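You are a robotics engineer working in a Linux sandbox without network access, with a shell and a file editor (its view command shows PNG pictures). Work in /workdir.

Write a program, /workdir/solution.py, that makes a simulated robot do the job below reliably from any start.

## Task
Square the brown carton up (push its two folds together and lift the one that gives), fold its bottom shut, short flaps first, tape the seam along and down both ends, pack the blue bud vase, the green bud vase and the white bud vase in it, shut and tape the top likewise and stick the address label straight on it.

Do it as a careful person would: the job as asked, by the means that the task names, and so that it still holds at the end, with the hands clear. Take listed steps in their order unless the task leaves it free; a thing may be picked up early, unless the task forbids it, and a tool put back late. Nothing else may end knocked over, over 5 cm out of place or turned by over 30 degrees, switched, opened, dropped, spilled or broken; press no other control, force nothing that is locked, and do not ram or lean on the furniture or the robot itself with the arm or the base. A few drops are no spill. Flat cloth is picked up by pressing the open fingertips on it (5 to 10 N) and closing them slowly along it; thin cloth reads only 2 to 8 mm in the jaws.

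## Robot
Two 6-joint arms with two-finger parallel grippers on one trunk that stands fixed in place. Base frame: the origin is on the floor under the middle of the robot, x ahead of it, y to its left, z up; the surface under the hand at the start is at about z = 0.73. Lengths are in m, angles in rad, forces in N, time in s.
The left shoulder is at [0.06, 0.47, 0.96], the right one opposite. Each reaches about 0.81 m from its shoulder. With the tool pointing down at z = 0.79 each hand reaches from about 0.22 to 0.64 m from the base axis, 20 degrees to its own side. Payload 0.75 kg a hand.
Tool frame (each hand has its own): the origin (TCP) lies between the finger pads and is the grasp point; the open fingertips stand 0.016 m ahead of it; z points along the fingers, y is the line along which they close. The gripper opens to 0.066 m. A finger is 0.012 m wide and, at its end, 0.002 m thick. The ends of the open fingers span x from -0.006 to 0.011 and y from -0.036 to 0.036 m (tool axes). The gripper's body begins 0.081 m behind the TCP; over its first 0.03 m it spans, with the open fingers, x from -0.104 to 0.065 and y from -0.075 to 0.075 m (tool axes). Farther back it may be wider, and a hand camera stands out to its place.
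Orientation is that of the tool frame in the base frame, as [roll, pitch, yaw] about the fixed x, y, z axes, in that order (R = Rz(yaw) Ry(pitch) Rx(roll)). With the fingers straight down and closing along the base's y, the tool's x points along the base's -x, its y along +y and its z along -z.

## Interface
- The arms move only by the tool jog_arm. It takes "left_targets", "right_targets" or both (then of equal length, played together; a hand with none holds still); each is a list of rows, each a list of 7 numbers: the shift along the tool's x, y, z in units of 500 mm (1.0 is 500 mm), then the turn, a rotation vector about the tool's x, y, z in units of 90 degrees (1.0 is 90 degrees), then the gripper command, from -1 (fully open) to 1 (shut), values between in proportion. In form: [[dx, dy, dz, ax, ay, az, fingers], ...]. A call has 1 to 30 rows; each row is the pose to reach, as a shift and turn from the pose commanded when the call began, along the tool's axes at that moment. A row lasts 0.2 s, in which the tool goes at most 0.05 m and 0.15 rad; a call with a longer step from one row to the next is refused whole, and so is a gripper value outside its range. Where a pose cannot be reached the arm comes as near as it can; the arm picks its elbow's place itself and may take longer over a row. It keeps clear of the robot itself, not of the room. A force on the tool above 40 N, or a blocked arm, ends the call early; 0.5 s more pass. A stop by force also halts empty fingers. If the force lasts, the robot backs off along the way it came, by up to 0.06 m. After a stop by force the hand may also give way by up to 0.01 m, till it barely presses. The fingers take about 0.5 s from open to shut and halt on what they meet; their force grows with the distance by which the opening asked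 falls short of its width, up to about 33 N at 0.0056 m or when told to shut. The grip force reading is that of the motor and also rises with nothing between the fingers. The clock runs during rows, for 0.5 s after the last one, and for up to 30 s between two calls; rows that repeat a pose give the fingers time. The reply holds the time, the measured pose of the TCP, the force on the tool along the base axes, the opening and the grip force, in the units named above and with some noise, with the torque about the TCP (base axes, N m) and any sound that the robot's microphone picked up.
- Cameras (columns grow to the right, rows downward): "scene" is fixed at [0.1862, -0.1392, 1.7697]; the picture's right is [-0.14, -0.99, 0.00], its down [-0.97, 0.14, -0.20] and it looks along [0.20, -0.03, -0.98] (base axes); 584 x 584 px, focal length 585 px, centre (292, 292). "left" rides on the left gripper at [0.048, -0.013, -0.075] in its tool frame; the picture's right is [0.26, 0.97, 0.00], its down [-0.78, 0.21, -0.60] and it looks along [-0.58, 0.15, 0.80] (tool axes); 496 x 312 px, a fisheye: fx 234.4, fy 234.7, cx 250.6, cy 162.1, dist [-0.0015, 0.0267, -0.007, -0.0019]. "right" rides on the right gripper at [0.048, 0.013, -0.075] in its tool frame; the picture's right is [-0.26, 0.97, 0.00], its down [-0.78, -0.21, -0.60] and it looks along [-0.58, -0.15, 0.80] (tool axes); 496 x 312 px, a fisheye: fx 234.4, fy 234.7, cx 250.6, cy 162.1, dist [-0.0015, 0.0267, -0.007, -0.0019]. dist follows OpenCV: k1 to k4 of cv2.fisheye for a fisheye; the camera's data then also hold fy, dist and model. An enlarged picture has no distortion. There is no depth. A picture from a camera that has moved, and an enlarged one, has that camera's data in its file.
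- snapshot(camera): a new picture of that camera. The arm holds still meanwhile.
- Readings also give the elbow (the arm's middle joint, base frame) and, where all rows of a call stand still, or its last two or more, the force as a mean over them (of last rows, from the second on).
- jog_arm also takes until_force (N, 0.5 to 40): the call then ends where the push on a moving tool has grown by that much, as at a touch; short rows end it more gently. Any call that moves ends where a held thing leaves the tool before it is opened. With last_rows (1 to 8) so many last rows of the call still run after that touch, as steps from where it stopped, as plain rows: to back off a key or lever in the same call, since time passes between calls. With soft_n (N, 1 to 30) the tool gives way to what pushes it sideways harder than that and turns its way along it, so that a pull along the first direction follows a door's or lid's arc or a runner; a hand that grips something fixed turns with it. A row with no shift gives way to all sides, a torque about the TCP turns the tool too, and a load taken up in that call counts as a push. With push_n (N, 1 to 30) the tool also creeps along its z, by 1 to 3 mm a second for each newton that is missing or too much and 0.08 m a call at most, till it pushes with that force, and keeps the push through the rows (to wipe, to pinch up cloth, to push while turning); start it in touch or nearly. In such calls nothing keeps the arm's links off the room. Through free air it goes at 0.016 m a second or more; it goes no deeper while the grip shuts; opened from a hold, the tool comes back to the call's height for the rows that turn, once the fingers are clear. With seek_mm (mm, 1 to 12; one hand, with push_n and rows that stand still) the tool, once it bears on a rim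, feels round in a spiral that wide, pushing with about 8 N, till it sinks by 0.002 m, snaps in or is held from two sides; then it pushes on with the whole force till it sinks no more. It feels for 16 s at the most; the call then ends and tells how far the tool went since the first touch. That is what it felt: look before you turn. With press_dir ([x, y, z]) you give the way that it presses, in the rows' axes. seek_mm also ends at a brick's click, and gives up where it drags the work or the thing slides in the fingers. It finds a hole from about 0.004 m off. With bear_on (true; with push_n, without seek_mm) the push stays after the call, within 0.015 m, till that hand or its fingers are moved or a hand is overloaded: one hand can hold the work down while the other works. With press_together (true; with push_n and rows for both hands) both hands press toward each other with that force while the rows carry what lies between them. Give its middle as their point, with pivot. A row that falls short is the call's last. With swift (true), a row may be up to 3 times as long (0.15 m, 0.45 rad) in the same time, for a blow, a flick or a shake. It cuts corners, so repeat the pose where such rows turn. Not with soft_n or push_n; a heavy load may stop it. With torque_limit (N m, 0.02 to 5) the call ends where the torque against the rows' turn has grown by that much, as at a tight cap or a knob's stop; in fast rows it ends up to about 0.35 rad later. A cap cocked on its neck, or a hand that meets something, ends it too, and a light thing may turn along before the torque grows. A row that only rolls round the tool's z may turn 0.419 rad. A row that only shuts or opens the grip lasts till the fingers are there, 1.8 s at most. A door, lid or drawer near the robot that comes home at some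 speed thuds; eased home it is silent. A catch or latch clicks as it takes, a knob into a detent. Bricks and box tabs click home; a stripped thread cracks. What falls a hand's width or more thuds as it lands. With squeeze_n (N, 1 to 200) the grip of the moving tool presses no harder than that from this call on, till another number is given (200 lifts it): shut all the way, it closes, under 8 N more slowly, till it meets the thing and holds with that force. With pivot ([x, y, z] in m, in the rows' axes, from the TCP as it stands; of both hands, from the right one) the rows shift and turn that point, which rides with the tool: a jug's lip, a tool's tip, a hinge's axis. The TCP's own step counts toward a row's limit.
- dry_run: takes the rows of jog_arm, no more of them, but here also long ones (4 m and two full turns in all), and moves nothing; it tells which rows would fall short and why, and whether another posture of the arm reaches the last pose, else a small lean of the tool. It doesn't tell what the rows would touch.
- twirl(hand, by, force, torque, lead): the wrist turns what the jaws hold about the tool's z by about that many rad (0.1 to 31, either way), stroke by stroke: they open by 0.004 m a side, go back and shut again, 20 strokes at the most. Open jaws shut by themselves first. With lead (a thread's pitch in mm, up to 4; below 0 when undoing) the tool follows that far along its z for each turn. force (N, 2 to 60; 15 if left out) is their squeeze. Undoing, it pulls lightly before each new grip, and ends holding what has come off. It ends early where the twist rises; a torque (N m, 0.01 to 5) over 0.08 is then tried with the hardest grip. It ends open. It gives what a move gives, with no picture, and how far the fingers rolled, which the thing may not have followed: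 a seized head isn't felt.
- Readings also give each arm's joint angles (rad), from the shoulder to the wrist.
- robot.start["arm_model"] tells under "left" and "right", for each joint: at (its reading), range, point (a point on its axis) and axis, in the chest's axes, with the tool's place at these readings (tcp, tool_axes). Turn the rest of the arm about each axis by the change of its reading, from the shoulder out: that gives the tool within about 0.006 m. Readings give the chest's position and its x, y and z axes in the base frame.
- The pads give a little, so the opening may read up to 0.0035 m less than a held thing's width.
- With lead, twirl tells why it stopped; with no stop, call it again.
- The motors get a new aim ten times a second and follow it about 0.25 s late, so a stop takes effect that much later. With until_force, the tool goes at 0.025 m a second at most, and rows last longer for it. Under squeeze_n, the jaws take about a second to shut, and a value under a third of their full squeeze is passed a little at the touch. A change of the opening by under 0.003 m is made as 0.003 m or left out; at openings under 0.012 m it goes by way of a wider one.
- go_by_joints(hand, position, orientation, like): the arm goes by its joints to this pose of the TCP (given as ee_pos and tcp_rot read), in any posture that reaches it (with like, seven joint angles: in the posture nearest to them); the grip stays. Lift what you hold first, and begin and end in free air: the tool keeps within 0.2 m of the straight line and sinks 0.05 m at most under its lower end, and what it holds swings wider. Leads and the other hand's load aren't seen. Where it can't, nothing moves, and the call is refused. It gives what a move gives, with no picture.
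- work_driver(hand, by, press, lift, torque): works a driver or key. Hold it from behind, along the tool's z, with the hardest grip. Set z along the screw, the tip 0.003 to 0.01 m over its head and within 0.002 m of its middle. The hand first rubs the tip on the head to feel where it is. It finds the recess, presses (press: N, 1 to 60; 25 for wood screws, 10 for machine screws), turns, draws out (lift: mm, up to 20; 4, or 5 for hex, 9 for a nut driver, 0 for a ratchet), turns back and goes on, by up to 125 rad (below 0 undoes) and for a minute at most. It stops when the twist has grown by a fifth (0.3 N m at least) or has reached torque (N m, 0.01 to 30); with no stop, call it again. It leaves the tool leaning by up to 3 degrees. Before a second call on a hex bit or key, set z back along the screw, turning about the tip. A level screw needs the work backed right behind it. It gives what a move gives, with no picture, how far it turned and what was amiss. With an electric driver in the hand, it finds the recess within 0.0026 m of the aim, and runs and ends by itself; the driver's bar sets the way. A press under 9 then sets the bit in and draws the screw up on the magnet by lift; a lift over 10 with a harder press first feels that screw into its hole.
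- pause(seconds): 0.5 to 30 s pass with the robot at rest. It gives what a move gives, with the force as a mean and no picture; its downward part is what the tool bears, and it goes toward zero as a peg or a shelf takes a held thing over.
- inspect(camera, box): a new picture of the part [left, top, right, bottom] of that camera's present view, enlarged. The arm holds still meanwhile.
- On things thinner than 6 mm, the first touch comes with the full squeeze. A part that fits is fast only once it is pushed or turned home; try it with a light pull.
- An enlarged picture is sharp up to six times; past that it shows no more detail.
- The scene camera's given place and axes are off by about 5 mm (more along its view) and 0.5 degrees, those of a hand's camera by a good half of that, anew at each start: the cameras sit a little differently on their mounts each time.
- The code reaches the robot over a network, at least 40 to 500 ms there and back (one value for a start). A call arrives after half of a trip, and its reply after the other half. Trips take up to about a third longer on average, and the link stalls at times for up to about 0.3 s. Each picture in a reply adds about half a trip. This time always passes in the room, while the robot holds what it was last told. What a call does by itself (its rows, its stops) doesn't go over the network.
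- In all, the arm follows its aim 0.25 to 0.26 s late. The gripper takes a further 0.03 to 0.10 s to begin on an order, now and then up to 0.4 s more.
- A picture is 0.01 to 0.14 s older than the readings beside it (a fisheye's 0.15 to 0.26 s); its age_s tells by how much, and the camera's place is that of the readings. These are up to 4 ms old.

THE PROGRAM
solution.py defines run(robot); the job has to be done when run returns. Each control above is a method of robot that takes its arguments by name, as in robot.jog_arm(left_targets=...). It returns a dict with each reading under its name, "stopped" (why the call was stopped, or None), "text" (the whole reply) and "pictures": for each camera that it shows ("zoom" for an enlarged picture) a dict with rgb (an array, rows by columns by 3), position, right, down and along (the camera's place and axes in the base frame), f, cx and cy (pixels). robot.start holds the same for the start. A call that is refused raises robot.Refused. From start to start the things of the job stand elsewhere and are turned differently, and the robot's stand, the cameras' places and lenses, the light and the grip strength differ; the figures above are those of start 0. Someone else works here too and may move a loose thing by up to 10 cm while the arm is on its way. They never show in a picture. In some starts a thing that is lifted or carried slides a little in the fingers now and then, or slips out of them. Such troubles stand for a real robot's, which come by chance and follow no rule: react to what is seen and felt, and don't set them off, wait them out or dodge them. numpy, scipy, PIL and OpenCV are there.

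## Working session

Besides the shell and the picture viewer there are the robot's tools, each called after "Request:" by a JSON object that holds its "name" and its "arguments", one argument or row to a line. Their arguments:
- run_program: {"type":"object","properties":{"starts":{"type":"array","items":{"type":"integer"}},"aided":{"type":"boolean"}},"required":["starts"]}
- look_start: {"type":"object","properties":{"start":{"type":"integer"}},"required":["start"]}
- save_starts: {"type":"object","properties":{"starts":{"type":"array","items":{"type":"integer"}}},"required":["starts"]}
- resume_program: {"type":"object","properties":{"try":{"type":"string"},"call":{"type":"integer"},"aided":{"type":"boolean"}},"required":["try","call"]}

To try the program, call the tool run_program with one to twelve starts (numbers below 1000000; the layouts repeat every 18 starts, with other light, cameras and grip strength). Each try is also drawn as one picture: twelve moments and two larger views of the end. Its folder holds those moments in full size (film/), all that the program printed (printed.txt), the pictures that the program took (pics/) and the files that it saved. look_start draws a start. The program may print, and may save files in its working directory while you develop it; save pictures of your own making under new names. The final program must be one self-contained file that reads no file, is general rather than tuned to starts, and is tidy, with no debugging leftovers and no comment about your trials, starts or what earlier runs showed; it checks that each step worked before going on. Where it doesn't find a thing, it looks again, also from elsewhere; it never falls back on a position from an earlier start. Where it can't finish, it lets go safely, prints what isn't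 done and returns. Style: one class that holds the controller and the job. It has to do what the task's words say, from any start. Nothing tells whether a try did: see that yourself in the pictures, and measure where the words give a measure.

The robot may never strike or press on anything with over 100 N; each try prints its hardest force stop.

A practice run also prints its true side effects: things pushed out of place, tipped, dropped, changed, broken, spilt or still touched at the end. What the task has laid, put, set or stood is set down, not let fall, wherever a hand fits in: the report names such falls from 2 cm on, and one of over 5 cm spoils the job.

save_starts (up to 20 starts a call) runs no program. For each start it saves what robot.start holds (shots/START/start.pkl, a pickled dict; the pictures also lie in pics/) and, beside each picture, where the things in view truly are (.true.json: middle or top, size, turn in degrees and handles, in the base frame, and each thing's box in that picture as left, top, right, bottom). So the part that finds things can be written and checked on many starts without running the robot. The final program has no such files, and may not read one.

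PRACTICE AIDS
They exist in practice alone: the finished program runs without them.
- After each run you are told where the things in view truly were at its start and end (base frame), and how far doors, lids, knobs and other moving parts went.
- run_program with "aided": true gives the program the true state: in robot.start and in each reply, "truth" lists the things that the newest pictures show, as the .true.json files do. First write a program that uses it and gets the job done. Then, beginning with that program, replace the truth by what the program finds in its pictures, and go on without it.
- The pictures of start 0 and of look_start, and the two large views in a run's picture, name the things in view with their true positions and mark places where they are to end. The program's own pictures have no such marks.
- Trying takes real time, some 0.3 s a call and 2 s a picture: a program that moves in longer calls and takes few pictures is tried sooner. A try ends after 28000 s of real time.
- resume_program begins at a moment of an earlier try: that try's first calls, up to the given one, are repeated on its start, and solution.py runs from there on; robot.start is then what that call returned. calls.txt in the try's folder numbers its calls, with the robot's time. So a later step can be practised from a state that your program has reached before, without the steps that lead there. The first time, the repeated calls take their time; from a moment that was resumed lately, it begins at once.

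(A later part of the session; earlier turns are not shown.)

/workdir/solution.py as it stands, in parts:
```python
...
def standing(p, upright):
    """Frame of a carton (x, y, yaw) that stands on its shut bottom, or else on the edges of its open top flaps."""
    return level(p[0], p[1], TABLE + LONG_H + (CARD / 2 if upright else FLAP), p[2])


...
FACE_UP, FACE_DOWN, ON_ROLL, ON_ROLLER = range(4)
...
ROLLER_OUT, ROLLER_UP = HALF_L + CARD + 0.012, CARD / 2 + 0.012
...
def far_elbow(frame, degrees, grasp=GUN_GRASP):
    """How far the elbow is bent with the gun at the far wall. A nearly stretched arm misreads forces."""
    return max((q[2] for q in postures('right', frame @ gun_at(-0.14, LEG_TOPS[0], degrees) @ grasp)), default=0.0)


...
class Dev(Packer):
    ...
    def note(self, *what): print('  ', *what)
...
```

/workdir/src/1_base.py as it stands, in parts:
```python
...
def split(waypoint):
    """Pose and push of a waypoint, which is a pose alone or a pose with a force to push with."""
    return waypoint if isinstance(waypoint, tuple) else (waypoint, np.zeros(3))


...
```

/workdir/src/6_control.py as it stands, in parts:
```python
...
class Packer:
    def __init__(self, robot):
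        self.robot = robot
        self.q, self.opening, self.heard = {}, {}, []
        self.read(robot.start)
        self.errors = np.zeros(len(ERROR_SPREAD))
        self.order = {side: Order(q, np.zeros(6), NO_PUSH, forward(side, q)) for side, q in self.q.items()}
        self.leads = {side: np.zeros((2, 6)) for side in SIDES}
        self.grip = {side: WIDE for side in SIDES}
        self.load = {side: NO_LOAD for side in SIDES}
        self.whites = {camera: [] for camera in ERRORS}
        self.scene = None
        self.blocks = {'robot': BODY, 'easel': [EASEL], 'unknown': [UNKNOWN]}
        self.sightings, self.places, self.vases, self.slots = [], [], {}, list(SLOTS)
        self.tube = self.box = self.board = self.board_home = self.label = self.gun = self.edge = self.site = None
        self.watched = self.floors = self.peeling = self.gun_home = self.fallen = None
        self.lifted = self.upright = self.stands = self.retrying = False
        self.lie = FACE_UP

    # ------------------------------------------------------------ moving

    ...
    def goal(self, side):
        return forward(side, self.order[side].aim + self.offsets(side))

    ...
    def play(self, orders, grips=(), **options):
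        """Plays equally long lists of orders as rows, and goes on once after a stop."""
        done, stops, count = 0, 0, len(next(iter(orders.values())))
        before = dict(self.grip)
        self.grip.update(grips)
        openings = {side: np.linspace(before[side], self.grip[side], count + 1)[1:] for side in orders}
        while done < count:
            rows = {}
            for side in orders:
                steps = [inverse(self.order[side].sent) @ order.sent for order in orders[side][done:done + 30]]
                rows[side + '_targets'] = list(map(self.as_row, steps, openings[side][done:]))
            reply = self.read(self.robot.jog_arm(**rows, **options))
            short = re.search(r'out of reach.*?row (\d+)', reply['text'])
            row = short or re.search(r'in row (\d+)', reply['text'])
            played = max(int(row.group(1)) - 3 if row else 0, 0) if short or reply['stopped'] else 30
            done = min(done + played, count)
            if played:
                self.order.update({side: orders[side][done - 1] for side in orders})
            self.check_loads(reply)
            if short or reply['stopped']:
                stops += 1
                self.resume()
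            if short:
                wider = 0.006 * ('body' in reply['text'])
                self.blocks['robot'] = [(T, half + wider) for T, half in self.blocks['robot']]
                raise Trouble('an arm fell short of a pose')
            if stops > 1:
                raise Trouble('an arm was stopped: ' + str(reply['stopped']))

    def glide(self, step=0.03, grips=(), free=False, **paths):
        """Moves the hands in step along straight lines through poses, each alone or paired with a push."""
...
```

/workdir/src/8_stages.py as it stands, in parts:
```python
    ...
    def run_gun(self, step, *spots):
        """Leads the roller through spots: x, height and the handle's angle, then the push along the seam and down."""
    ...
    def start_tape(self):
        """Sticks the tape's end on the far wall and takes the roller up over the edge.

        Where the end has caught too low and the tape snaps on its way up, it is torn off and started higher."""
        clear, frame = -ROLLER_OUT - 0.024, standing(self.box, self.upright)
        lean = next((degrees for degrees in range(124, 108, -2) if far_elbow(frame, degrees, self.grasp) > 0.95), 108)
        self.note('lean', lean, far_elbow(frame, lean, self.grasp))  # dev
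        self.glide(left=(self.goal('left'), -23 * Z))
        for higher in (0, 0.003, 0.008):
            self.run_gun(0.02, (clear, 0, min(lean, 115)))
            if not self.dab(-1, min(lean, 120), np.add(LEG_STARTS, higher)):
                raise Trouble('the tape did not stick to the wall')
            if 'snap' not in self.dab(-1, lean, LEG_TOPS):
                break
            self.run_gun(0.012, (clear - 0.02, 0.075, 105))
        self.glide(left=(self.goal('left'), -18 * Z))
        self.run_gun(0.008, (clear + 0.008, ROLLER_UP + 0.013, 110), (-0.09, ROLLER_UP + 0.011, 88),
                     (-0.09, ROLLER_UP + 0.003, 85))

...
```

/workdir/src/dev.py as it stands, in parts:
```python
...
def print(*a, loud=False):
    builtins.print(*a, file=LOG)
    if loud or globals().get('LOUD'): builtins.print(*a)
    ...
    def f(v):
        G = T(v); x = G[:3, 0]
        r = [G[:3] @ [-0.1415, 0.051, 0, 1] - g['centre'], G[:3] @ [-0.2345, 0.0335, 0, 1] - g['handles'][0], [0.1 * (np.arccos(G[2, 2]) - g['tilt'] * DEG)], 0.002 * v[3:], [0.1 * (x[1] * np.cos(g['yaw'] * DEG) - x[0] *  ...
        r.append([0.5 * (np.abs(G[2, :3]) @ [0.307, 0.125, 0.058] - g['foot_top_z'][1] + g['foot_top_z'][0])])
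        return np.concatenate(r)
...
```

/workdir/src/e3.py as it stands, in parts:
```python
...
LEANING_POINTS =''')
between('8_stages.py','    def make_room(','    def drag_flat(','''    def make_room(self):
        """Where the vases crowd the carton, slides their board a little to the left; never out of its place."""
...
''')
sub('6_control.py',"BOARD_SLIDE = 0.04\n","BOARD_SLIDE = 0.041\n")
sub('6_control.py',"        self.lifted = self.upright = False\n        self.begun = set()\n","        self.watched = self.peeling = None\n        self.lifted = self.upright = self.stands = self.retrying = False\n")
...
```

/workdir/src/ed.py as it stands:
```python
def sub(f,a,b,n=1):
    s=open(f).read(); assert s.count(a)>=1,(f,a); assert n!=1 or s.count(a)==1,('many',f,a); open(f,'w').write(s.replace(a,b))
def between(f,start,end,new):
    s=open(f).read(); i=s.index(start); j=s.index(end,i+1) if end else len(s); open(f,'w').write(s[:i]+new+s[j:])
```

```bash
cd /workdir/src; python3 - <<'EOF'
from ed import *
sub('6_control.py', "        self.lie = FACE_UP\n\n    # ------------------------------------------------------------ moving", "        self.lie, self.force_stops = FACE_UP, 0\n\n    # ------------------------------------------------------------ moving")
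sub('6_control.py', "            if short or reply['stopped']:\n                stops += 1\n", "            self.force_stops += 'passed its limit' in reply['text']\n            if short or reply['stopped']:\n                stops += 1\n")
between('8_stages.py', "        Where the end has caught too low", "            self.run_gun(0.02, (clear, 0, min(lean, 115)))", '''        Where the end has caught too low and the tape snaps on its way up, it is torn off and started higher. After a
        stop by force the gun leans less, since the joints' friction reads as more force on a stretched arm."""
        clear, frame = -ROLLER_OUT - 0.024, standing(self.box, self.upright)
        most = next((degrees for degrees in range(124, 108, -2) if far_elbow(frame, degrees, self.grasp) > 0.95), 108)
        self.glide(left=(self.goal('left'), -23 * Z))
        for higher in (0, 0.003, 0.008):
            lean = min(most, 124 - 4 * min(self.force_stops, 2))
            self.note('lean', lean, far_elbow(frame, lean, self.grasp))  # dev
''')
EOF
python3 wrap.py; grep -n "def start_tape" -A22 8_stages.py; grep -n "passed its limit" ../runs/172_start4094/log.txt | head -1 | cut -c1-100; ./mk.sh; cd ..; grep -c "# dev" solution.py; awk 'length>120' solution.py | wc -l; python3 -m pyflakes solution.py 2>&1 | head; wc -l solution.py; cp solution.py final_v18.py; md5sum solution.py; rm -rf src_bak18; cp -r src src_bak18; diff final_v17.py solution.py | grep -c '^[<>]'
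```

```text
409:    def start_tape(self):
410-        """Sticks the tape's end on the far wall and takes the roller up over the edge.
411-
412-        Where the end has caught too low and the tape snaps on its way up, it is torn off and started higher. After a
413-        stop by force the gun leans less, since the joints' friction reads as more force on a stretched arm."""
414-        clear, frame = -ROLLER_OUT - 0.024, standing(self.box, self.upright)
415-        most = next((degrees for degrees in range(124, 108, -2) if far_elbow(frame, degrees, self.grasp) > 0.95), 108)
416-        self.glide(left=(self.goal('left'), -23 * Z))
417-        for higher in (0, 0.003, 0.008):
418-            lean = min(most, 124 - 4 * min(self.force_stops, 2))
419-            self.note('lean', lean, far_elbow(frame, lean, self.grasp))  # dev
420-            self.run_gun(0.02, (clear, 0, min(lean, 115)))
421-            if not self.dab(-1, min(lean, 120), np.add(LEG_STARTS, higher)):
422-                raise Trouble('the tape did not stick to the wall')
423-            if 'snap' not in self.dab(-1, lean, LEG_TOPS):
424-                break
425-            self.run_gun(0.012, (clear - 0.02, 0.075, 105))
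426-        self.glide(left=(self.goal('left'), -18 * Z))
427-        self.run_gun(0.008, (clear + 0.008, ROLLER_UP + 0.013, 110), (-0.09, ROLLER_UP + 0.011, 88),
428-                     (-0.09, ROLLER_UP + 0.003, 85))
429-
430-    def roll_tape(self, height, stretch):
431-        """Rolls lightly along the top and presses at each place. Gives the roller's height there, as it was felt."""
276:   >> 915 ['stopped in row 4 (right hand): the force on the tool passed its limit at 40 N (the r
0
0
python3.13: No module named pyflakes
2640 solution.py
ea40be378465714262bc316317065ef1  solution.py
54
```

Request:
{"name": "run_program", "arguments": {
  "starts": [4100,4101,4102,4103,4104,4105]
}}

```text
start 4100: the program ran to its end; ended at 1549 s after 1082 calls; force stops 0; side effects: none; picture: runs/173_start4100/film.png
truly, at the start (base frame, m): bud vase middle [0.329, 0.086, 0.777], turned 81.0 degrees; brown carton inside top [0.441, -0.211, 0.798], turned -85.0 degrees; bud vase middle [0.323, -0.01, 0.777], turned 81.0 degrees; bud vase middle [0.408, 0.031, 0.777], turned 81.0 degrees; address label middle [0.535, 0.09, 0.805], turned -59.0 degrees; vase board middle [0.365, 0.032, 0.736], turned -99.0 degrees; brown carton left bottom flap middle [0.403, -0.179, 0.738], turned to 0.0 degrees (shut 90.0, open 0.0); brown carton front bottom flap middle [0.402, -0.214, 0.732], turned to 0.0 degrees (shut 90.0, open 0.0); brown carton back bottom flap middle [0.413, -0.343, 0.74], turned to 0.0 degrees (shut 90.0, open 0.0); brown carton left wall middle [0.48, -0.172, 0.738], turned to 2.0 degrees (shut 90.0, open 0.0); label feeder middle [0.562, 0.107, 0.767], turned -59.0 degrees; brown carton back wall middle [0.494, -0.337, 0.74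], turned to 178.0 degrees (shut 90.0, open 0.0); brown carton left top flap middle [0.557, -0.166, 0.738], turned to 0.0 degrees (shut 90.0, open 0.0); brown carton front top flap middle [0.564, -0.2, 0.732], turned to 0.0 degrees (shut 90.0, open 0.0); brown carton back top flap middle [0.575, -0.33, 0.74], turned to 0.0 degrees (shut 90.0, open 0.0); red tape gun middle [0.435, -0.504, 0.759], turned -9.0 degrees
truly, at the end (base frame, m): brown carton middle [0.45, -0.124, 0.78], turned -41.0 degrees; address label middle [0.425, -0.154, 0.83], turned -131.0 degrees; brown carton back top flap middle [0.386, -0.201, 0.828], turned to 89.9 degrees (shut 90.0, open 0.0); brown carton left top flap middle [0.356, -0.13, 0.824], turned to 90.0 degrees (shut 90.0, open 0.0); brown carton back wall middle [0.364, -0.226, 0.78], turned to 91.1 degrees (shut 90.0, open 0.0); brown carton left wall middle [0.33, -0.108, 0.78], turned to 88.9 degrees (shut 90.0, open 0.0); brown carton front top flap middle [0.429, -0.149, 0.828], turned to 90.4 degrees (shut 90.0, open 0.0); brown carton right top flap middle [0.459, -0.221, 0.824], turned to 90.0 degrees (shut 90.0, open 0.0); vase board middle [0.371, 0.071, 0.736], turned -99.0 degrees
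truly, parts that move: brown carton left bottom flap turns from 90 (shut) to 0 (open) degrees: 0 at the start, 0 to 142 on the way, 89.6 at the end; brown carton front bottom flap turns from 90 (shut) to 0 (open) degrees: 0 at the start, -23.2 to 90.4 on the way, 90 at the end; brown carton back bottom flap turns from 90 (shut) to 0 (open) degrees: 0 at the start, -29.5 to 90.4 on the way, 90 at the end; brown carton left wall turns from 90 (shut) to 0 (open) degrees: 2 at the start, 2 to 135 on the way, 88.9 at the end; brown carton back wall turns from 90 (shut) to 0 (open) degrees: 178 at the start, 45 to 178 on the way, 91.1 at the end; brown carton left top flap turns from 90 (shut) to 0 (open) degrees: 0 at the start, 0 to 139.3 on the way, 90 at the end; brown carton front top flap turns from 90 (shut) to 0 (open) degrees: 0 at the start, -26 to 90.4 on the way, 90.4 at the end; brown carton back top flap turns from 90 (shut) to 0 (open) degrees: 0 at the start, -24.4 to 90.4 on the way, 89.9 at the end
The carton is packed, taped and labelled.

start 4101: the program ran to its end; ended at 1836 s after 1254 calls; force stops 0; side effects: none; picture: runs/173_start4101/film.png
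truly, at the start (base frame, m): bud vase middle [0.379, 0.144, 0.777], turned 8.0 degrees; brown carton inside top [0.393, -0.217, 0.798], turned -91.0 degrees; bud vase middle [0.285, 0.123, 0.777], turned 8.0 degrees; bud vase middle [0.348, 0.053, 0.777], turned 8.0 degrees; address label middle [0.496, 0.048, 0.805], turned -96.0 degrees; brown carton left bottom flap middle [0.358, -0.182, 0.738], turned to 0.0 degrees (shut 90.0, open 0.0); brown carton front bottom flap middle [0.354, -0.217, 0.732], turned to 0.0 degrees (shut 90.0, open 0.0); brown carton left wall middle [0.436, -0.183, 0.738], turned to 2.0 degrees (shut 90.0, open 0.0); brown carton left top flap middle [0.513, -0.184, 0.738], turned to 0.0 degrees (shut 90.0, open 0.0); brown carton back bottom flap middle [0.352, -0.347, 0.74], turned to 0.0 degrees (shut 90.0, open 0.0); brown carton front top flap middle [0.516, -0.219, 0.732], turned to 0.0 degrees (shut 90.0, open 0.0); brown carton back wall middle [0.433, -0.348, 0.74], turned to 178.0 degrees (shut 90.0, open 0.0); brown carton back top flap middle [0.515, -0.349, 0.74], turned to 0.0 degrees (shut 90.0, open 0.0); vase board middle [0.337, 0.095, 0.736], turned -172.0 degrees; label feeder middle [0.528, 0.045, 0.767], turned -96.0 degrees; leaflet middle [0.722, -0.292, 0.863], turned -97.0 degrees
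truly, at the end (base frame, m): brown carton middle [0.443, -0.109, 0.78], turned -42.0 degrees; address label middle [0.425, -0.137, 0.831], turned -131.0 degrees; brown carton back top flap middle [0.376, -0.184, 0.828], turned to 89.6 degrees (shut 90.0, open 0.0); brown carton left top flap middle [0.347, -0.113, 0.824], turned to 90.0 degrees (shut 90.0, open 0.0); brown carton back wall middle [0.354, -0.208, 0.78], turned to 90.0 degrees (shut 90.0, open 0.0); brown carton left wall middle [0.322, -0.091, 0.78], turned to 90.0 degrees (shut 90.0, open 0.0); brown carton front top flap middle [0.421, -0.134, 0.828], turned to 90.4 degrees (shut 90.0, open 0.0); vase board middle [0.332, 0.134, 0.736], turned -172.0 degrees; brown carton right top flap middle [0.45, -0.204, 0.824], turned to 90.0 degrees (shut 90.0, open 0.0); brown carton right wall middle [0.474, -0.227, 0.78], turned to 90.0 degrees (shut 90.0, open 0.0)
truly, parts that move: brown carton left bottom flap turns from 90 (shut) to 0 (open) degrees: 0 at the start, 0 to 136.9 on the way, 89.7 at the end; brown carton front bottom flap turns from 90 (shut) to 0 (open) degrees: 0 at the start, -22.4 to 90.4 on the way, 90 at the end; brown carton left wall turns from 90 (shut) to 0 (open) degrees: 2 at the start, 2 to 135 on the way, 90 at the end; brown carton left top flap turns from 90 (shut) to 0 (open) degrees: 0 at the start, 0 to 136.4 on the way, 90 at the end; brown carton back bottom flap turns from 90 (shut) to 0 (open) degrees: 0 at the start, -31.3 to 90.4 on the way, 90 at the end; brown carton front top flap turns from 90 (shut) to 0 (open) degrees: 0 at the start, -30 to 90.4 on the way, 90.4 at the end; brown carton back wall turns from 90 (shut) to 0 (open) degrees: 178 at the start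, 45 to 178 on the way, 90 at the end; brown carton back top flap turns from 90 (shut) to 0 (open) degrees: 0 at the start, -24.9 to 90.4 on the way, 89.6 at the end
Trouble with packing the green vase: the right hand has lost its hold.
The carton is packed, taped and labelled.

start 4102: the program ran to its end; ended at 1637 s after 1111 calls; force stops 0; side effects: none; picture: runs/173_start4102/film.png
truly, at the start (base frame, m): bud vase middle [0.313, 0.179, 0.777], turned 133.0 degrees; brown carton inside top [0.422, -0.09, 0.798], turned -125.0 degrees; bud vase middle [0.384, 0.114, 0.777], turned 133.0 degrees; bud vase middle [0.405, 0.206, 0.777], turned 133.0 degrees; address label middle [0.55, 0.105, 0.805], turned -88.0 degrees; brown carton back bottom flap middle [0.316, -0.174, 0.74], turned to 0.0 degrees (shut 90.0, open 0.0); brown carton front bottom flap middle [0.39, -0.067, 0.732], turned to 0.0 degrees (shut 90.0, open 0.0); brown carton left bottom flap middle [0.413, -0.041, 0.738], turned to 0.0 degrees (shut 90.0, open 0.0); brown carton back wall middle [0.383, -0.221, 0.74], turned to 178.0 degrees (shut 90.0, open 0.0); vase board middle [0.377, 0.173, 0.736], turned -47.0 degrees; brown carton left wall middle [0.477, -0.085, 0.738], turned to 2.0 degrees (shut 90.0, open 0.0); brown carton back top flap middle [0.45, -0.267, 0.74], turned to 0.0 degrees (shut 90.0, open 0.0); brown carton front top flap middle [0.524, -0.16, 0.732], turned to 0.0 degrees (shut 90.0, open 0.0); brown carton left top flap middle [0.54, -0.129, 0.738], turned to 0.0 degrees (shut 90.0, open 0.0); label feeder middle [0.582, 0.106, 0.767], turned -88.0 degrees
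truly, at the end (base frame, m): brown carton middle [0.439, -0.12, 0.78], turned -40.0 degrees; address label middle [0.42, -0.147, 0.83], turned -129.0 degrees; brown carton left top flap middle [0.344, -0.128, 0.824], turned to 90.0 degrees (shut 90.0, open 0.0); brown carton back top flap middle [0.376, -0.198, 0.828], turned to 89.7 degrees (shut 90.0, open 0.0); brown carton back wall middle [0.354, -0.224, 0.78], turned to 90.5 degrees (shut 90.0, open 0.0); brown carton left wall middle [0.318, -0.107, 0.78], turned to 89.5 degrees (shut 90.0, open 0.0); brown carton front top flap middle [0.418, -0.146, 0.828], turned to 90.4 degrees (shut 90.0, open 0.0); brown carton right top flap middle [0.449, -0.216, 0.824], turned to 90.1 degrees (shut 90.0, open 0.0); vase board middle [0.405, 0.199, 0.736], turned -46.0 degrees; brown carton right wall middle [0.475, -0.237, 0.78], turned to 89.5 degrees (shut 90.0, open 0.0)
truly, parts that move: brown carton back bottom flap turns from 90 (shut) to 0 (open) degrees: 0 at the start, -29.4 to 90.4 on the way, 90 at the end; brown carton front bottom flap turns from 90 (shut) to 0 (open) degrees: 0 at the start, -23.5 to 90.4 on the way, 90 at the end; brown carton left bottom flap turns from 90 (shut) to 0 (open) degrees: 0 at the start, 0 to 138.7 on the way, 89.6 at the end; brown carton back wall turns from 90 (shut) to 0 (open) degrees: 178 at the start, 45 to 178 on the way, 90.5 at the end; brown carton left wall turns from 90 (shut) to 0 (open) degrees: 2 at the start, 2 to 135 on the way, 89.5 at the end; brown carton back top flap turns from 90 (shut) to 0 (open) degrees: 0 at the start, -26.1 to 90.4 on the way, 89.7 at the end; brown carton front top flap turns from 90 (shut) to 0 (open) degrees: 0 at the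 start, -26.5 to 90.4 on the way, 90.4 at the end; brown carton left top flap turns from 90 (shut) to 0 (open) degrees: 0 at the start, 0 to 139.4 on the way, 90 at the end
The carton is packed, taped and labelled.

start 4103: the program ran to its end; ended at 1936 s after 1208 calls; force stops 0; side effects: none; picture: runs/173_start4103/film.png
truly, at the start (base frame, m): brown carton middle [0.479, -0.243, 0.732], turned -77.0 degrees; bud vase middle [0.439, 0.109, 0.777], turned -94.0 degrees; brown carton inside top [0.438, -0.253, 0.798], turned -77.0 degrees; bud vase middle [0.437, 0.205, 0.777], turned -94.0 degrees; bud vase middle [0.356, 0.157, 0.777], turned -94.0 degrees; address label middle [0.589, 0.015, 0.805], turned -88.0 degrees; brown carton left wall middle [0.472, -0.209, 0.738], turned to 2.0 degrees (shut 90.0, open 0.0); brown carton left bottom flap middle [0.396, -0.226, 0.738], turned to 0.0 degrees (shut 90.0, open 0.0); brown carton front bottom flap middle [0.4, -0.261, 0.732], turned to 0.0 degrees (shut 90.0, open 0.0); vase board middle [0.399, 0.16, 0.736], turned 86.0 degrees; brown carton back wall middle [0.508, -0.37, 0.74], turned to 178.0 degrees (shut 90.0, open 0.0); brown carton back bottom flap middle [0.428, -0.388, 0.74], turned to 0.0 degrees (shut 90.0, open 0.0); brown carton left top flap middle [0.547, -0.192, 0.738], turned to 0.0 degrees (shut 90.0, open 0.0); brown carton front top flap middle [0.559, -0.226, 0.732], turned to 0.0 degrees (shut 90.0, open 0.0); brown carton back top flap middle [0.587, -0.352, 0.74], turned to 0.0 degrees (shut 90.0, open 0.0); red tape gun middle [0.478, -0.55, 0.759], turned 5.0 degrees
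truly, at the end (base frame, m): brown carton middle [0.448, -0.119, 0.78], turned -41.0 degrees; address label middle [0.428, -0.145, 0.83], turned -130.0 degrees; brown carton back top flap middle [0.383, -0.196, 0.828], turned to 89.7 degrees (shut 90.0, open 0.0); brown carton left top flap middle [0.353, -0.124, 0.824], turned to 90.0 degrees (shut 90.0, open 0.0); brown carton back wall middle [0.361, -0.221, 0.78], turned to 91.0 degrees (shut 90.0, open 0.0); brown carton left wall middle [0.328, -0.102, 0.78], turned to 89.0 degrees (shut 90.0, open 0.0); brown carton front top flap middle [0.426, -0.144, 0.828], turned to 90.4 degrees (shut 90.0, open 0.0); brown carton right top flap middle [0.456, -0.215, 0.824], turned to 90.1 degrees (shut 90.0, open 0.0); vase board middle [0.399, 0.159, 0.736], turned 86.0 degrees; brown carton right wall middle [0.481, -0.237, 0.78], turned to 89.0 degrees (shut 90.0, open 0.0)
truly, parts that move: brown carton left wall turns from 90 (shut) to 0 (open) degrees: 2 at the start, 2 to 135.1 on the way, 89 at the end; brown carton left bottom flap turns from 90 (shut) to 0 (open) degrees: 0 at the start, 0 to 139 on the way, 89.6 at the end; brown carton front bottom flap turns from 90 (shut) to 0 (open) degrees: 0 at the start, -18.1 to 90.4 on the way, 90 at the end; brown carton back wall turns from 90 (shut) to 0 (open) degrees: 178 at the start, 45 to 178 on the way, 91 at the end; brown carton back bottom flap turns from 90 (shut) to 0 (open) degrees: 0 at the start, -30.8 to 90.4 on the way, 90 at the end; brown carton left top flap turns from 90 (shut) to 0 (open) degrees: 0 at the start, 0 to 139.7 on the way, 90 at the end; brown carton front top flap turns from 90 (shut) to 0 (open) degrees: 0 at the start,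 -25.5 to 90.4 on the way, 90.4 at the end; brown carton back top flap turns from 90 (shut) to 0 (open) degrees: 0 at the start, -22 to 90.4 on the way, 89.7 at the end
Trouble with packing the blue vase: the right hand has lost its hold.
Trouble with packing the green vase: the left hand has lost its hold.
The carton is packed, taped and labelled.

start 4104: the program ran to its end; ended at 1567 s after 1036 calls; force stops 0; side effects: none; picture: runs/173_start4104/film.png
truly, at the start (base frame, m): brown carton middle [0.414, -0.231, 0.732], turned -92.0 degrees; bud vase middle [0.402, -0.038, 0.777], turned -91.0 degrees; brown carton inside top [0.372, -0.23, 0.798], turned -92.0 degrees; bud vase middle [0.395, 0.058, 0.777], turned -91.0 degrees; bud vase middle [0.316, 0.006, 0.777], turned -91.0 degrees; address label middle [0.538, -0.045, 0.805], turned -74.0 degrees; vase board middle [0.36, 0.01, 0.736], turned 89.0 degrees; brown carton back wall middle [0.409, -0.361, 0.74], turned to 178.0 degrees (shut 90.0, open 0.0); brown carton back top flap middle [0.49, -0.364, 0.74], turned to 0.0 degrees (shut 90.0, open 0.0); brown carton back bottom flap middle [0.327, -0.358, 0.74], turned to 0.0 degrees (shut 90.0, open 0.0); brown carton front top flap middle [0.495, -0.235, 0.732], turned to 0.0 degrees (shut 90.0, open 0.0); label feeder middle [0.569, -0.036, 0.767], turned -74.0 degrees; brown carton left wall middle [0.415, -0.196, 0.738], turned to 2.0 degrees (shut 90.0, open 0.0); red tape gun middle [0.447, -0.601, 0.759], turned -18.0 degrees; brown carton front bottom flap middle [0.333, -0.228, 0.732], turned to 0.0 degrees (shut 90.0, open 0.0); brown carton left top flap middle [0.493, -0.199, 0.738], turned to 0.0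 degrees (shut 90.0, open 0.0)
truly, at the end (base frame, m): brown carton middle [0.441, -0.142, 0.78], turned -38.0 degrees; address label middle [0.42, -0.175, 0.83], turned -126.0 degrees; brown carton left top flap middle [0.347, -0.153, 0.824], turned to 90.0 degrees (shut 90.0, open 0.0); brown carton back top flap middle [0.381, -0.222, 0.828], turned to 90.0 degrees (shut 90.0, open 0.0); brown carton left wall middle [0.321, -0.133, 0.78], turned to 89.3 degrees (shut 90.0, open 0.0); brown carton back wall middle [0.36, -0.248, 0.78], turned to 90.7 degrees (shut 90.0, open 0.0); brown carton front top flap middle [0.421, -0.168, 0.828], turned to 90.4 degrees (shut 90.0, open 0.0); brown carton right top flap middle [0.455, -0.238, 0.824], turned to 90.0 degrees (shut 90.0, open 0.0); brown carton right wall middle [0.481, -0.258, 0.78], turned to 89.3 degrees (shut 90.0, open 0.0); vase board middle [0.361, 0.046, 0.736], turned 88.0 degrees
truly, parts that move: brown carton back wall turns from 90 (shut) to 0 (open) degrees: 178 at the start, 45 to 178 on the way, 90.7 at the end; brown carton back top flap turns from 90 (shut) to 0 (open) degrees: 0 at the start, -24.9 to 90.4 on the way, 90 at the end; brown carton back bottom flap turns from 90 (shut) to 0 (open) degrees: 0 at the start, -30.7 to 90.4 on the way, 90 at the end; brown carton front top flap turns from 90 (shut) to 0 (open) degrees: 0 at the start, -24.2 to 90.4 on the way, 90.4 at the end; brown carton left wall turns from 90 (shut) to 0 (open) degrees: 2 at the start, 2 to 135 on the way, 89.3 at the end; brown carton front bottom flap turns from 90 (shut) to 0 (open) degrees: 0 at the start, -22.8 to 90.4 on the way, 90 at the end; brown carton left top flap turns from 90 (shut) to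 0 (open) degrees: 0 at the start, 0 to 138.3 on the way, 90 at the end; brown carton left bottom flap turns from 90 (shut) to 0 (open) degrees: 0 at the start, 0 to 138.6 on the way, 89.7 at the end
The carton is packed, taped and labelled.

start 4105: the program ran to its end; ended at 1764 s after 1167 calls; force stops 0; side effects: none; picture: runs/173_start4105/film.png
truly, at the start (base frame, m): bud vase middle [0.342, 0.189, 0.777], turned 94.0 degrees; brown carton inside top [0.432, -0.186, 0.798], turned -123.0 degrees; bud vase middle [0.357, 0.094, 0.777], turned 94.0 degrees; bud vase middle [0.431, 0.152, 0.777], turned 94.0 degrees; address label middle [0.561, 0.0, 0.805], turned -103.0 degrees; vase board middle [0.388, 0.144, 0.736], turned -86.0 degrees; brown carton front bottom flap middle [0.4, -0.164, 0.732], turned to 0.0 degrees (shut 90.0, open 0.0); brown carton back bottom flap middle [0.328, -0.272, 0.74], turned to 0.0 degrees (shut 90.0, open 0.0); brown carton left bottom flap middle [0.422, -0.137, 0.738], turned to 0.0 degrees (shut 90.0, open 0.0); brown carton back wall middle [0.396, -0.317, 0.74], turned to 178.0 degrees (shut 90.0, open 0.0); brown carton left wall middle [0.487, -0.18, 0.738], turned to 2.0 degrees (shut 90.0, open 0.0); brown carton right bottom flap middle [0.312, -0.304, 0.734], turned to -0.0 degrees (shut 90.0, open 0.0); brown carton left top flap middle [0.552, -0.222, 0.738], turned to 0.0 degrees (shut 90.0, open 0.0); brown carton front top flap middle [0.535, -0.254, 0.732], turned to 0.0 degrees (shut 90.0, open 0.0); brown carton back top flap middle [0.464, -0.362, 0.74], turned to 0.0 degrees (shut 90.0, open 0.0); label feeder middle [0.592, -0.007, 0.767], turned -103.0 degrees
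truly, at the end (base frame, m): brown carton middle [0.449, -0.115, 0.78], turned -42.0 degrees; address label middle [0.431, -0.144, 0.83], turned -131.0 degrees; brown carton back top flap middle [0.383, -0.192, 0.828], turned to 89.7 degrees (shut 90.0, open 0.0); brown carton left top flap middle [0.354, -0.12, 0.824], turned to 90.1 degrees (shut 90.0, open 0.0); brown carton back wall middle [0.361, -0.216, 0.78], turned to 91.0 degrees (shut 90.0, open 0.0); brown carton left wall middle [0.329, -0.098, 0.78], turned to 89.0 degrees (shut 90.0, open 0.0); brown carton front top flap middle [0.426, -0.14, 0.828], turned to 90.4 degrees (shut 90.0, open 0.0); brown carton right top flap middle [0.456, -0.212, 0.824], turned to 90.3 degrees (shut 90.0, open 0.0); vase board middle [0.386, 0.183, 0.736], turned -88.0 degrees; brown carton right wall middle [0.481, -0.234, 0.78], turned to 89.0 degrees (shut 90.0, open 0.0)
truly, parts that move: brown carton front bottom flap turns from 90 (shut) to 0 (open) degrees: 0 at the start, -20.7 to 90.4 on the way, 90 at the end; brown carton back bottom flap turns from 90 (shut) to 0 (open) degrees: 0 at the start, -27.1 to 90.4 on the way, 90 at the end; brown carton left bottom flap turns from 90 (shut) to 0 (open) degrees: 0 at the start, 0 to 140.6 on the way, 89.7 at the end; brown carton back wall turns from 90 (shut) to 0 (open) degrees: 178 at the start, 45 to 178 on the way, 91 at the end; brown carton left wall turns from 90 (shut) to 0 (open) degrees: 2 at the start, 2 to 135 on the way, 89 at the end; brown carton right bottom flap turns from 90 (shut) to 0 (open) degrees: -0 at the start, -0 to 149.2 on the way, 89.7 at the end; brown carton left top flap turns from 90 (shut) to 0 (open) degrees: 0 at the start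, 0 to 140.1 on the way, 90.1 at the end; brown carton front top flap turns from 90 (shut) to 0 (open) degrees: 0 at the start, -21.7 to 90.4 on the way, 90.4 at the end
Trouble with sticking the label on: the label has been moved.
The carton is packed, taped and labelled.
```

```bash
cd /workdir; for d in runs/173_*; do echo "$d: $(cat $d/printed.txt | tr '\n' '|' | cut -c1-400)"; done
```

```text
runs/173_start4100: The carton is packed, taped and labelled.|
runs/173_start4101: Trouble with packing the green vase: the right hand has lost its hold.|The carton is packed, taped and labelled.|
runs/173_start4102: The carton is packed, taped and labelled.|
runs/173_start4103: Trouble with packing the blue vase: the right hand has lost its hold.|Trouble with packing the green vase: the left hand has lost its hold.|The carton is packed, taped and labelled.|
runs/173_start4104: The carton is packed, taped and labelled.|
runs/173_start4105: Trouble with sticking the label on: the label has been moved.|The carton is packed, taped and labelled.|
```

```bash
cd /workdir; ls runs/173_start4103/film | tr '\n' ' '; cat > src/t87.py <<'EOF'
import sys, glob, cv2, numpy as np
rows = []
for d in sorted(glob.glob(f'/workdir/runs/{sys.argv[1]}_start*')):
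    pics = sorted(glob.glob(d + '/pics/*.png'), key=lambda f: int(f.split('/')[-1].split('_')[0]))
    zooms = [f for f in pics if 'zoom' in f]; scenes = [f for f in pics if 'scene' in f]
    im = cv2.resize(cv2.imread(zooms[-1]), (480, 480), interpolation=cv2.INTER_AREA); cv2.putText(im, d[-4:], (5, 25), 0, 0.8, (0, 255, 255), 2)
    rows.append(im); print(d[-4:], len(pics), zooms[-1][-13:], pics[-1][-14:])
while len(rows) % 3: rows.append(0 * rows[0])
cv2.imwrite('/workdir/view/a.png', np.vstack([np.hstack(rows[k:k + 3]) for k in range(0, len(rows), 3)]))
EOF
python3 src/t87.py 173
```

```text
00_0s.png 01_67s.png 02_137s.png 03_280s.png 04_493s.png 05_682s.png 06_836s.png 07_1043s.png 08_1297s.png 09_1514s.png 10_1753s.png 11_1936s.png 4100 225 1116_zoom.png /1133_left.png
4101 260 1290_zoom.png /1308_left.png
4102 222 1146_zoom.png /1163_left.png
4103 244 1246_zoom.png /1262_left.png
4104 211 1070_zoom.png /1088_left.png
4105 248 1202_zoom.png /1219_left.png
```

View /workdir/view/a.png

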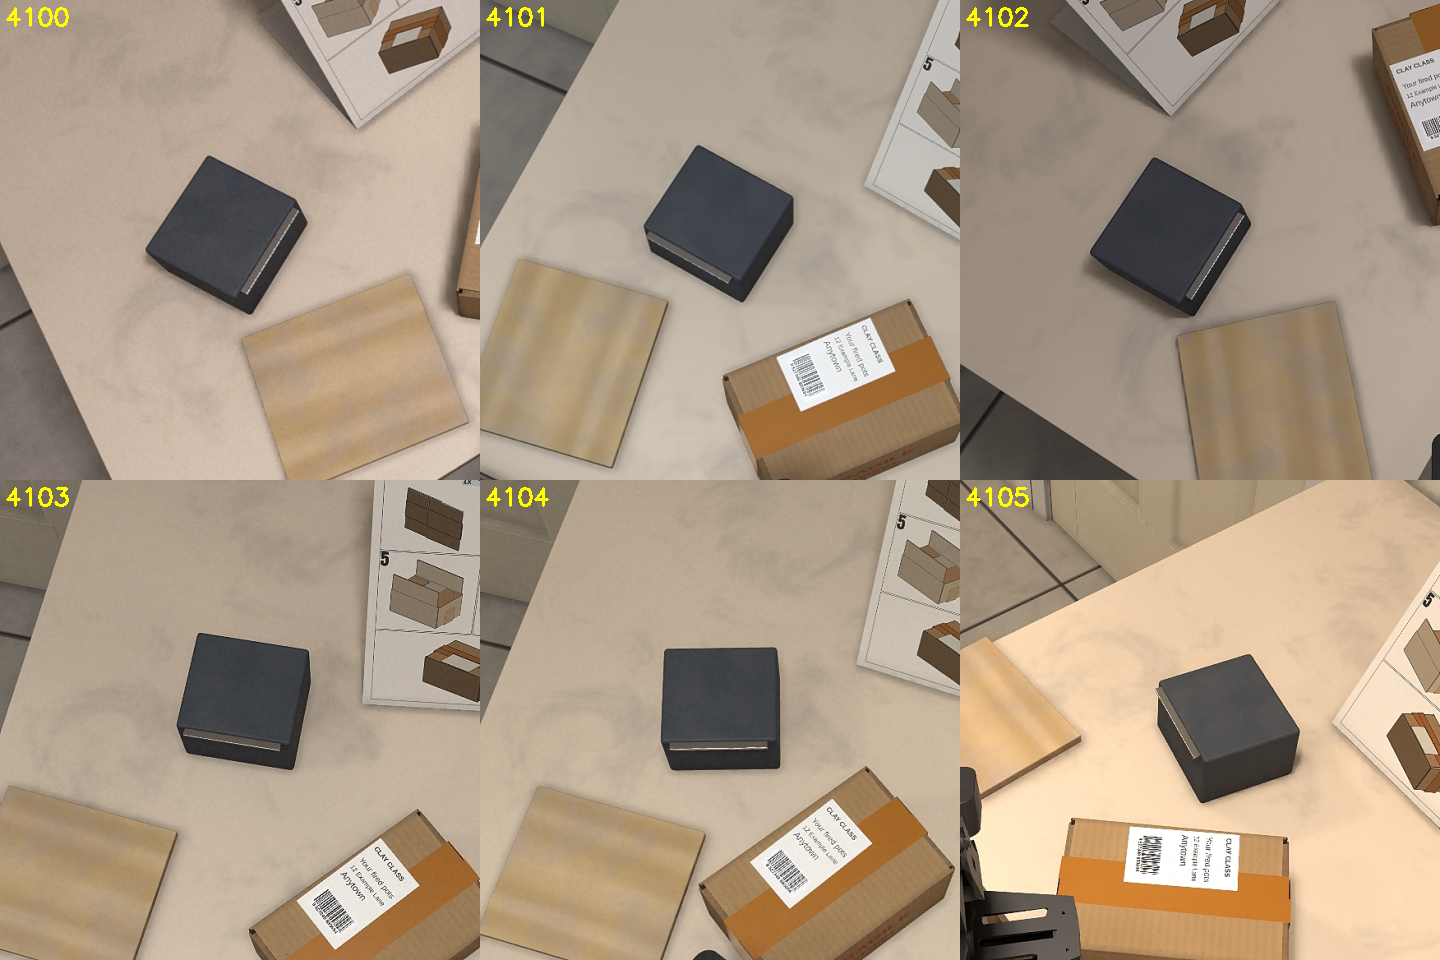

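View /workdir/runs/173_start4103/film.png

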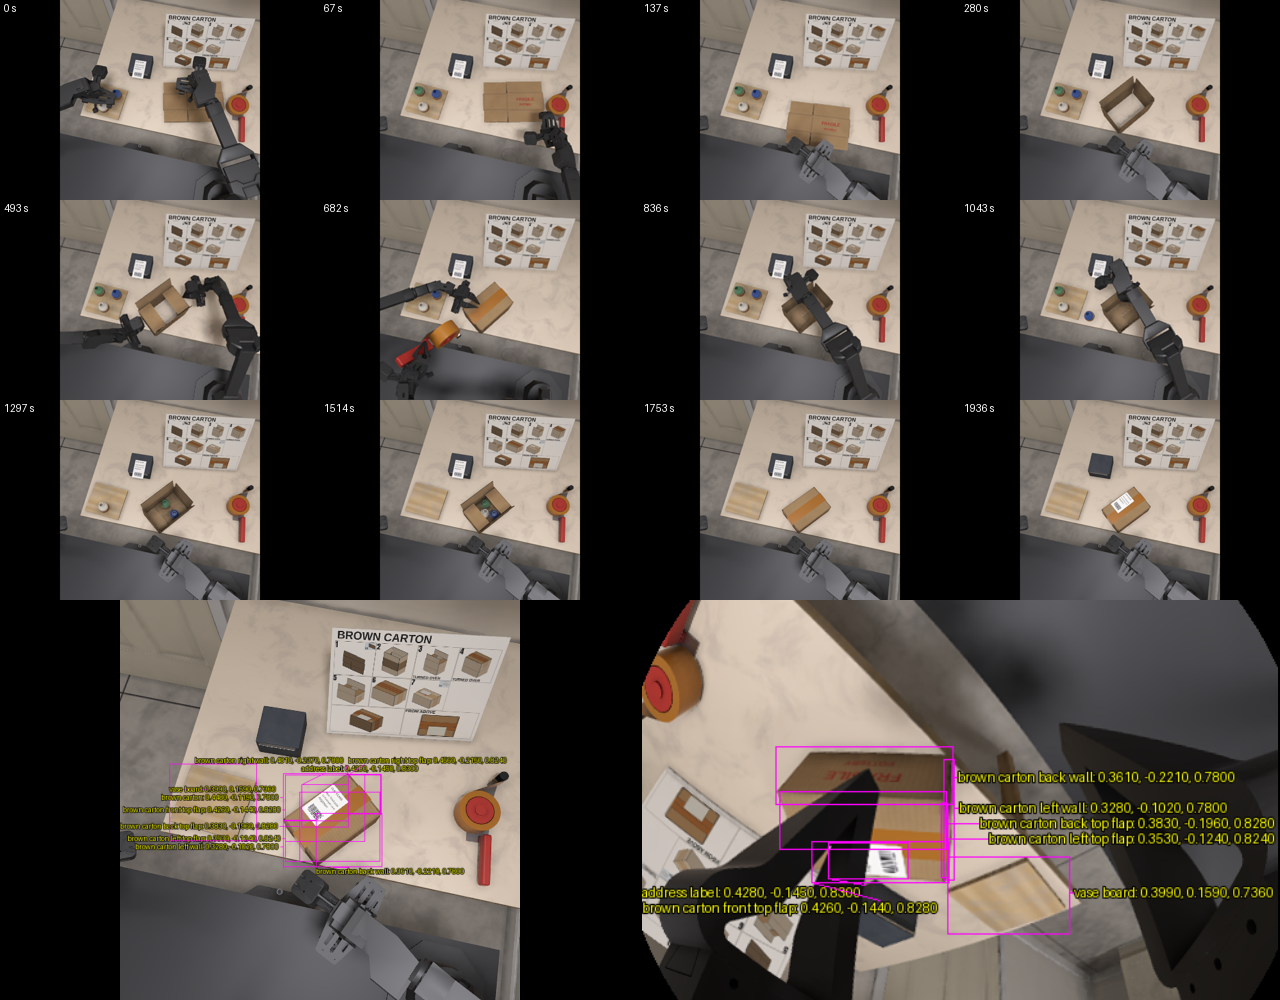

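```bash
cd /workdir; md5sum solution.py final_v18.py; wc -l solution.py
```

```text
ea40be378465714262bc316317065ef1  solution.py
ea40be378465714262bc316317065ef1  final_v18.py
2640 solution.py
```

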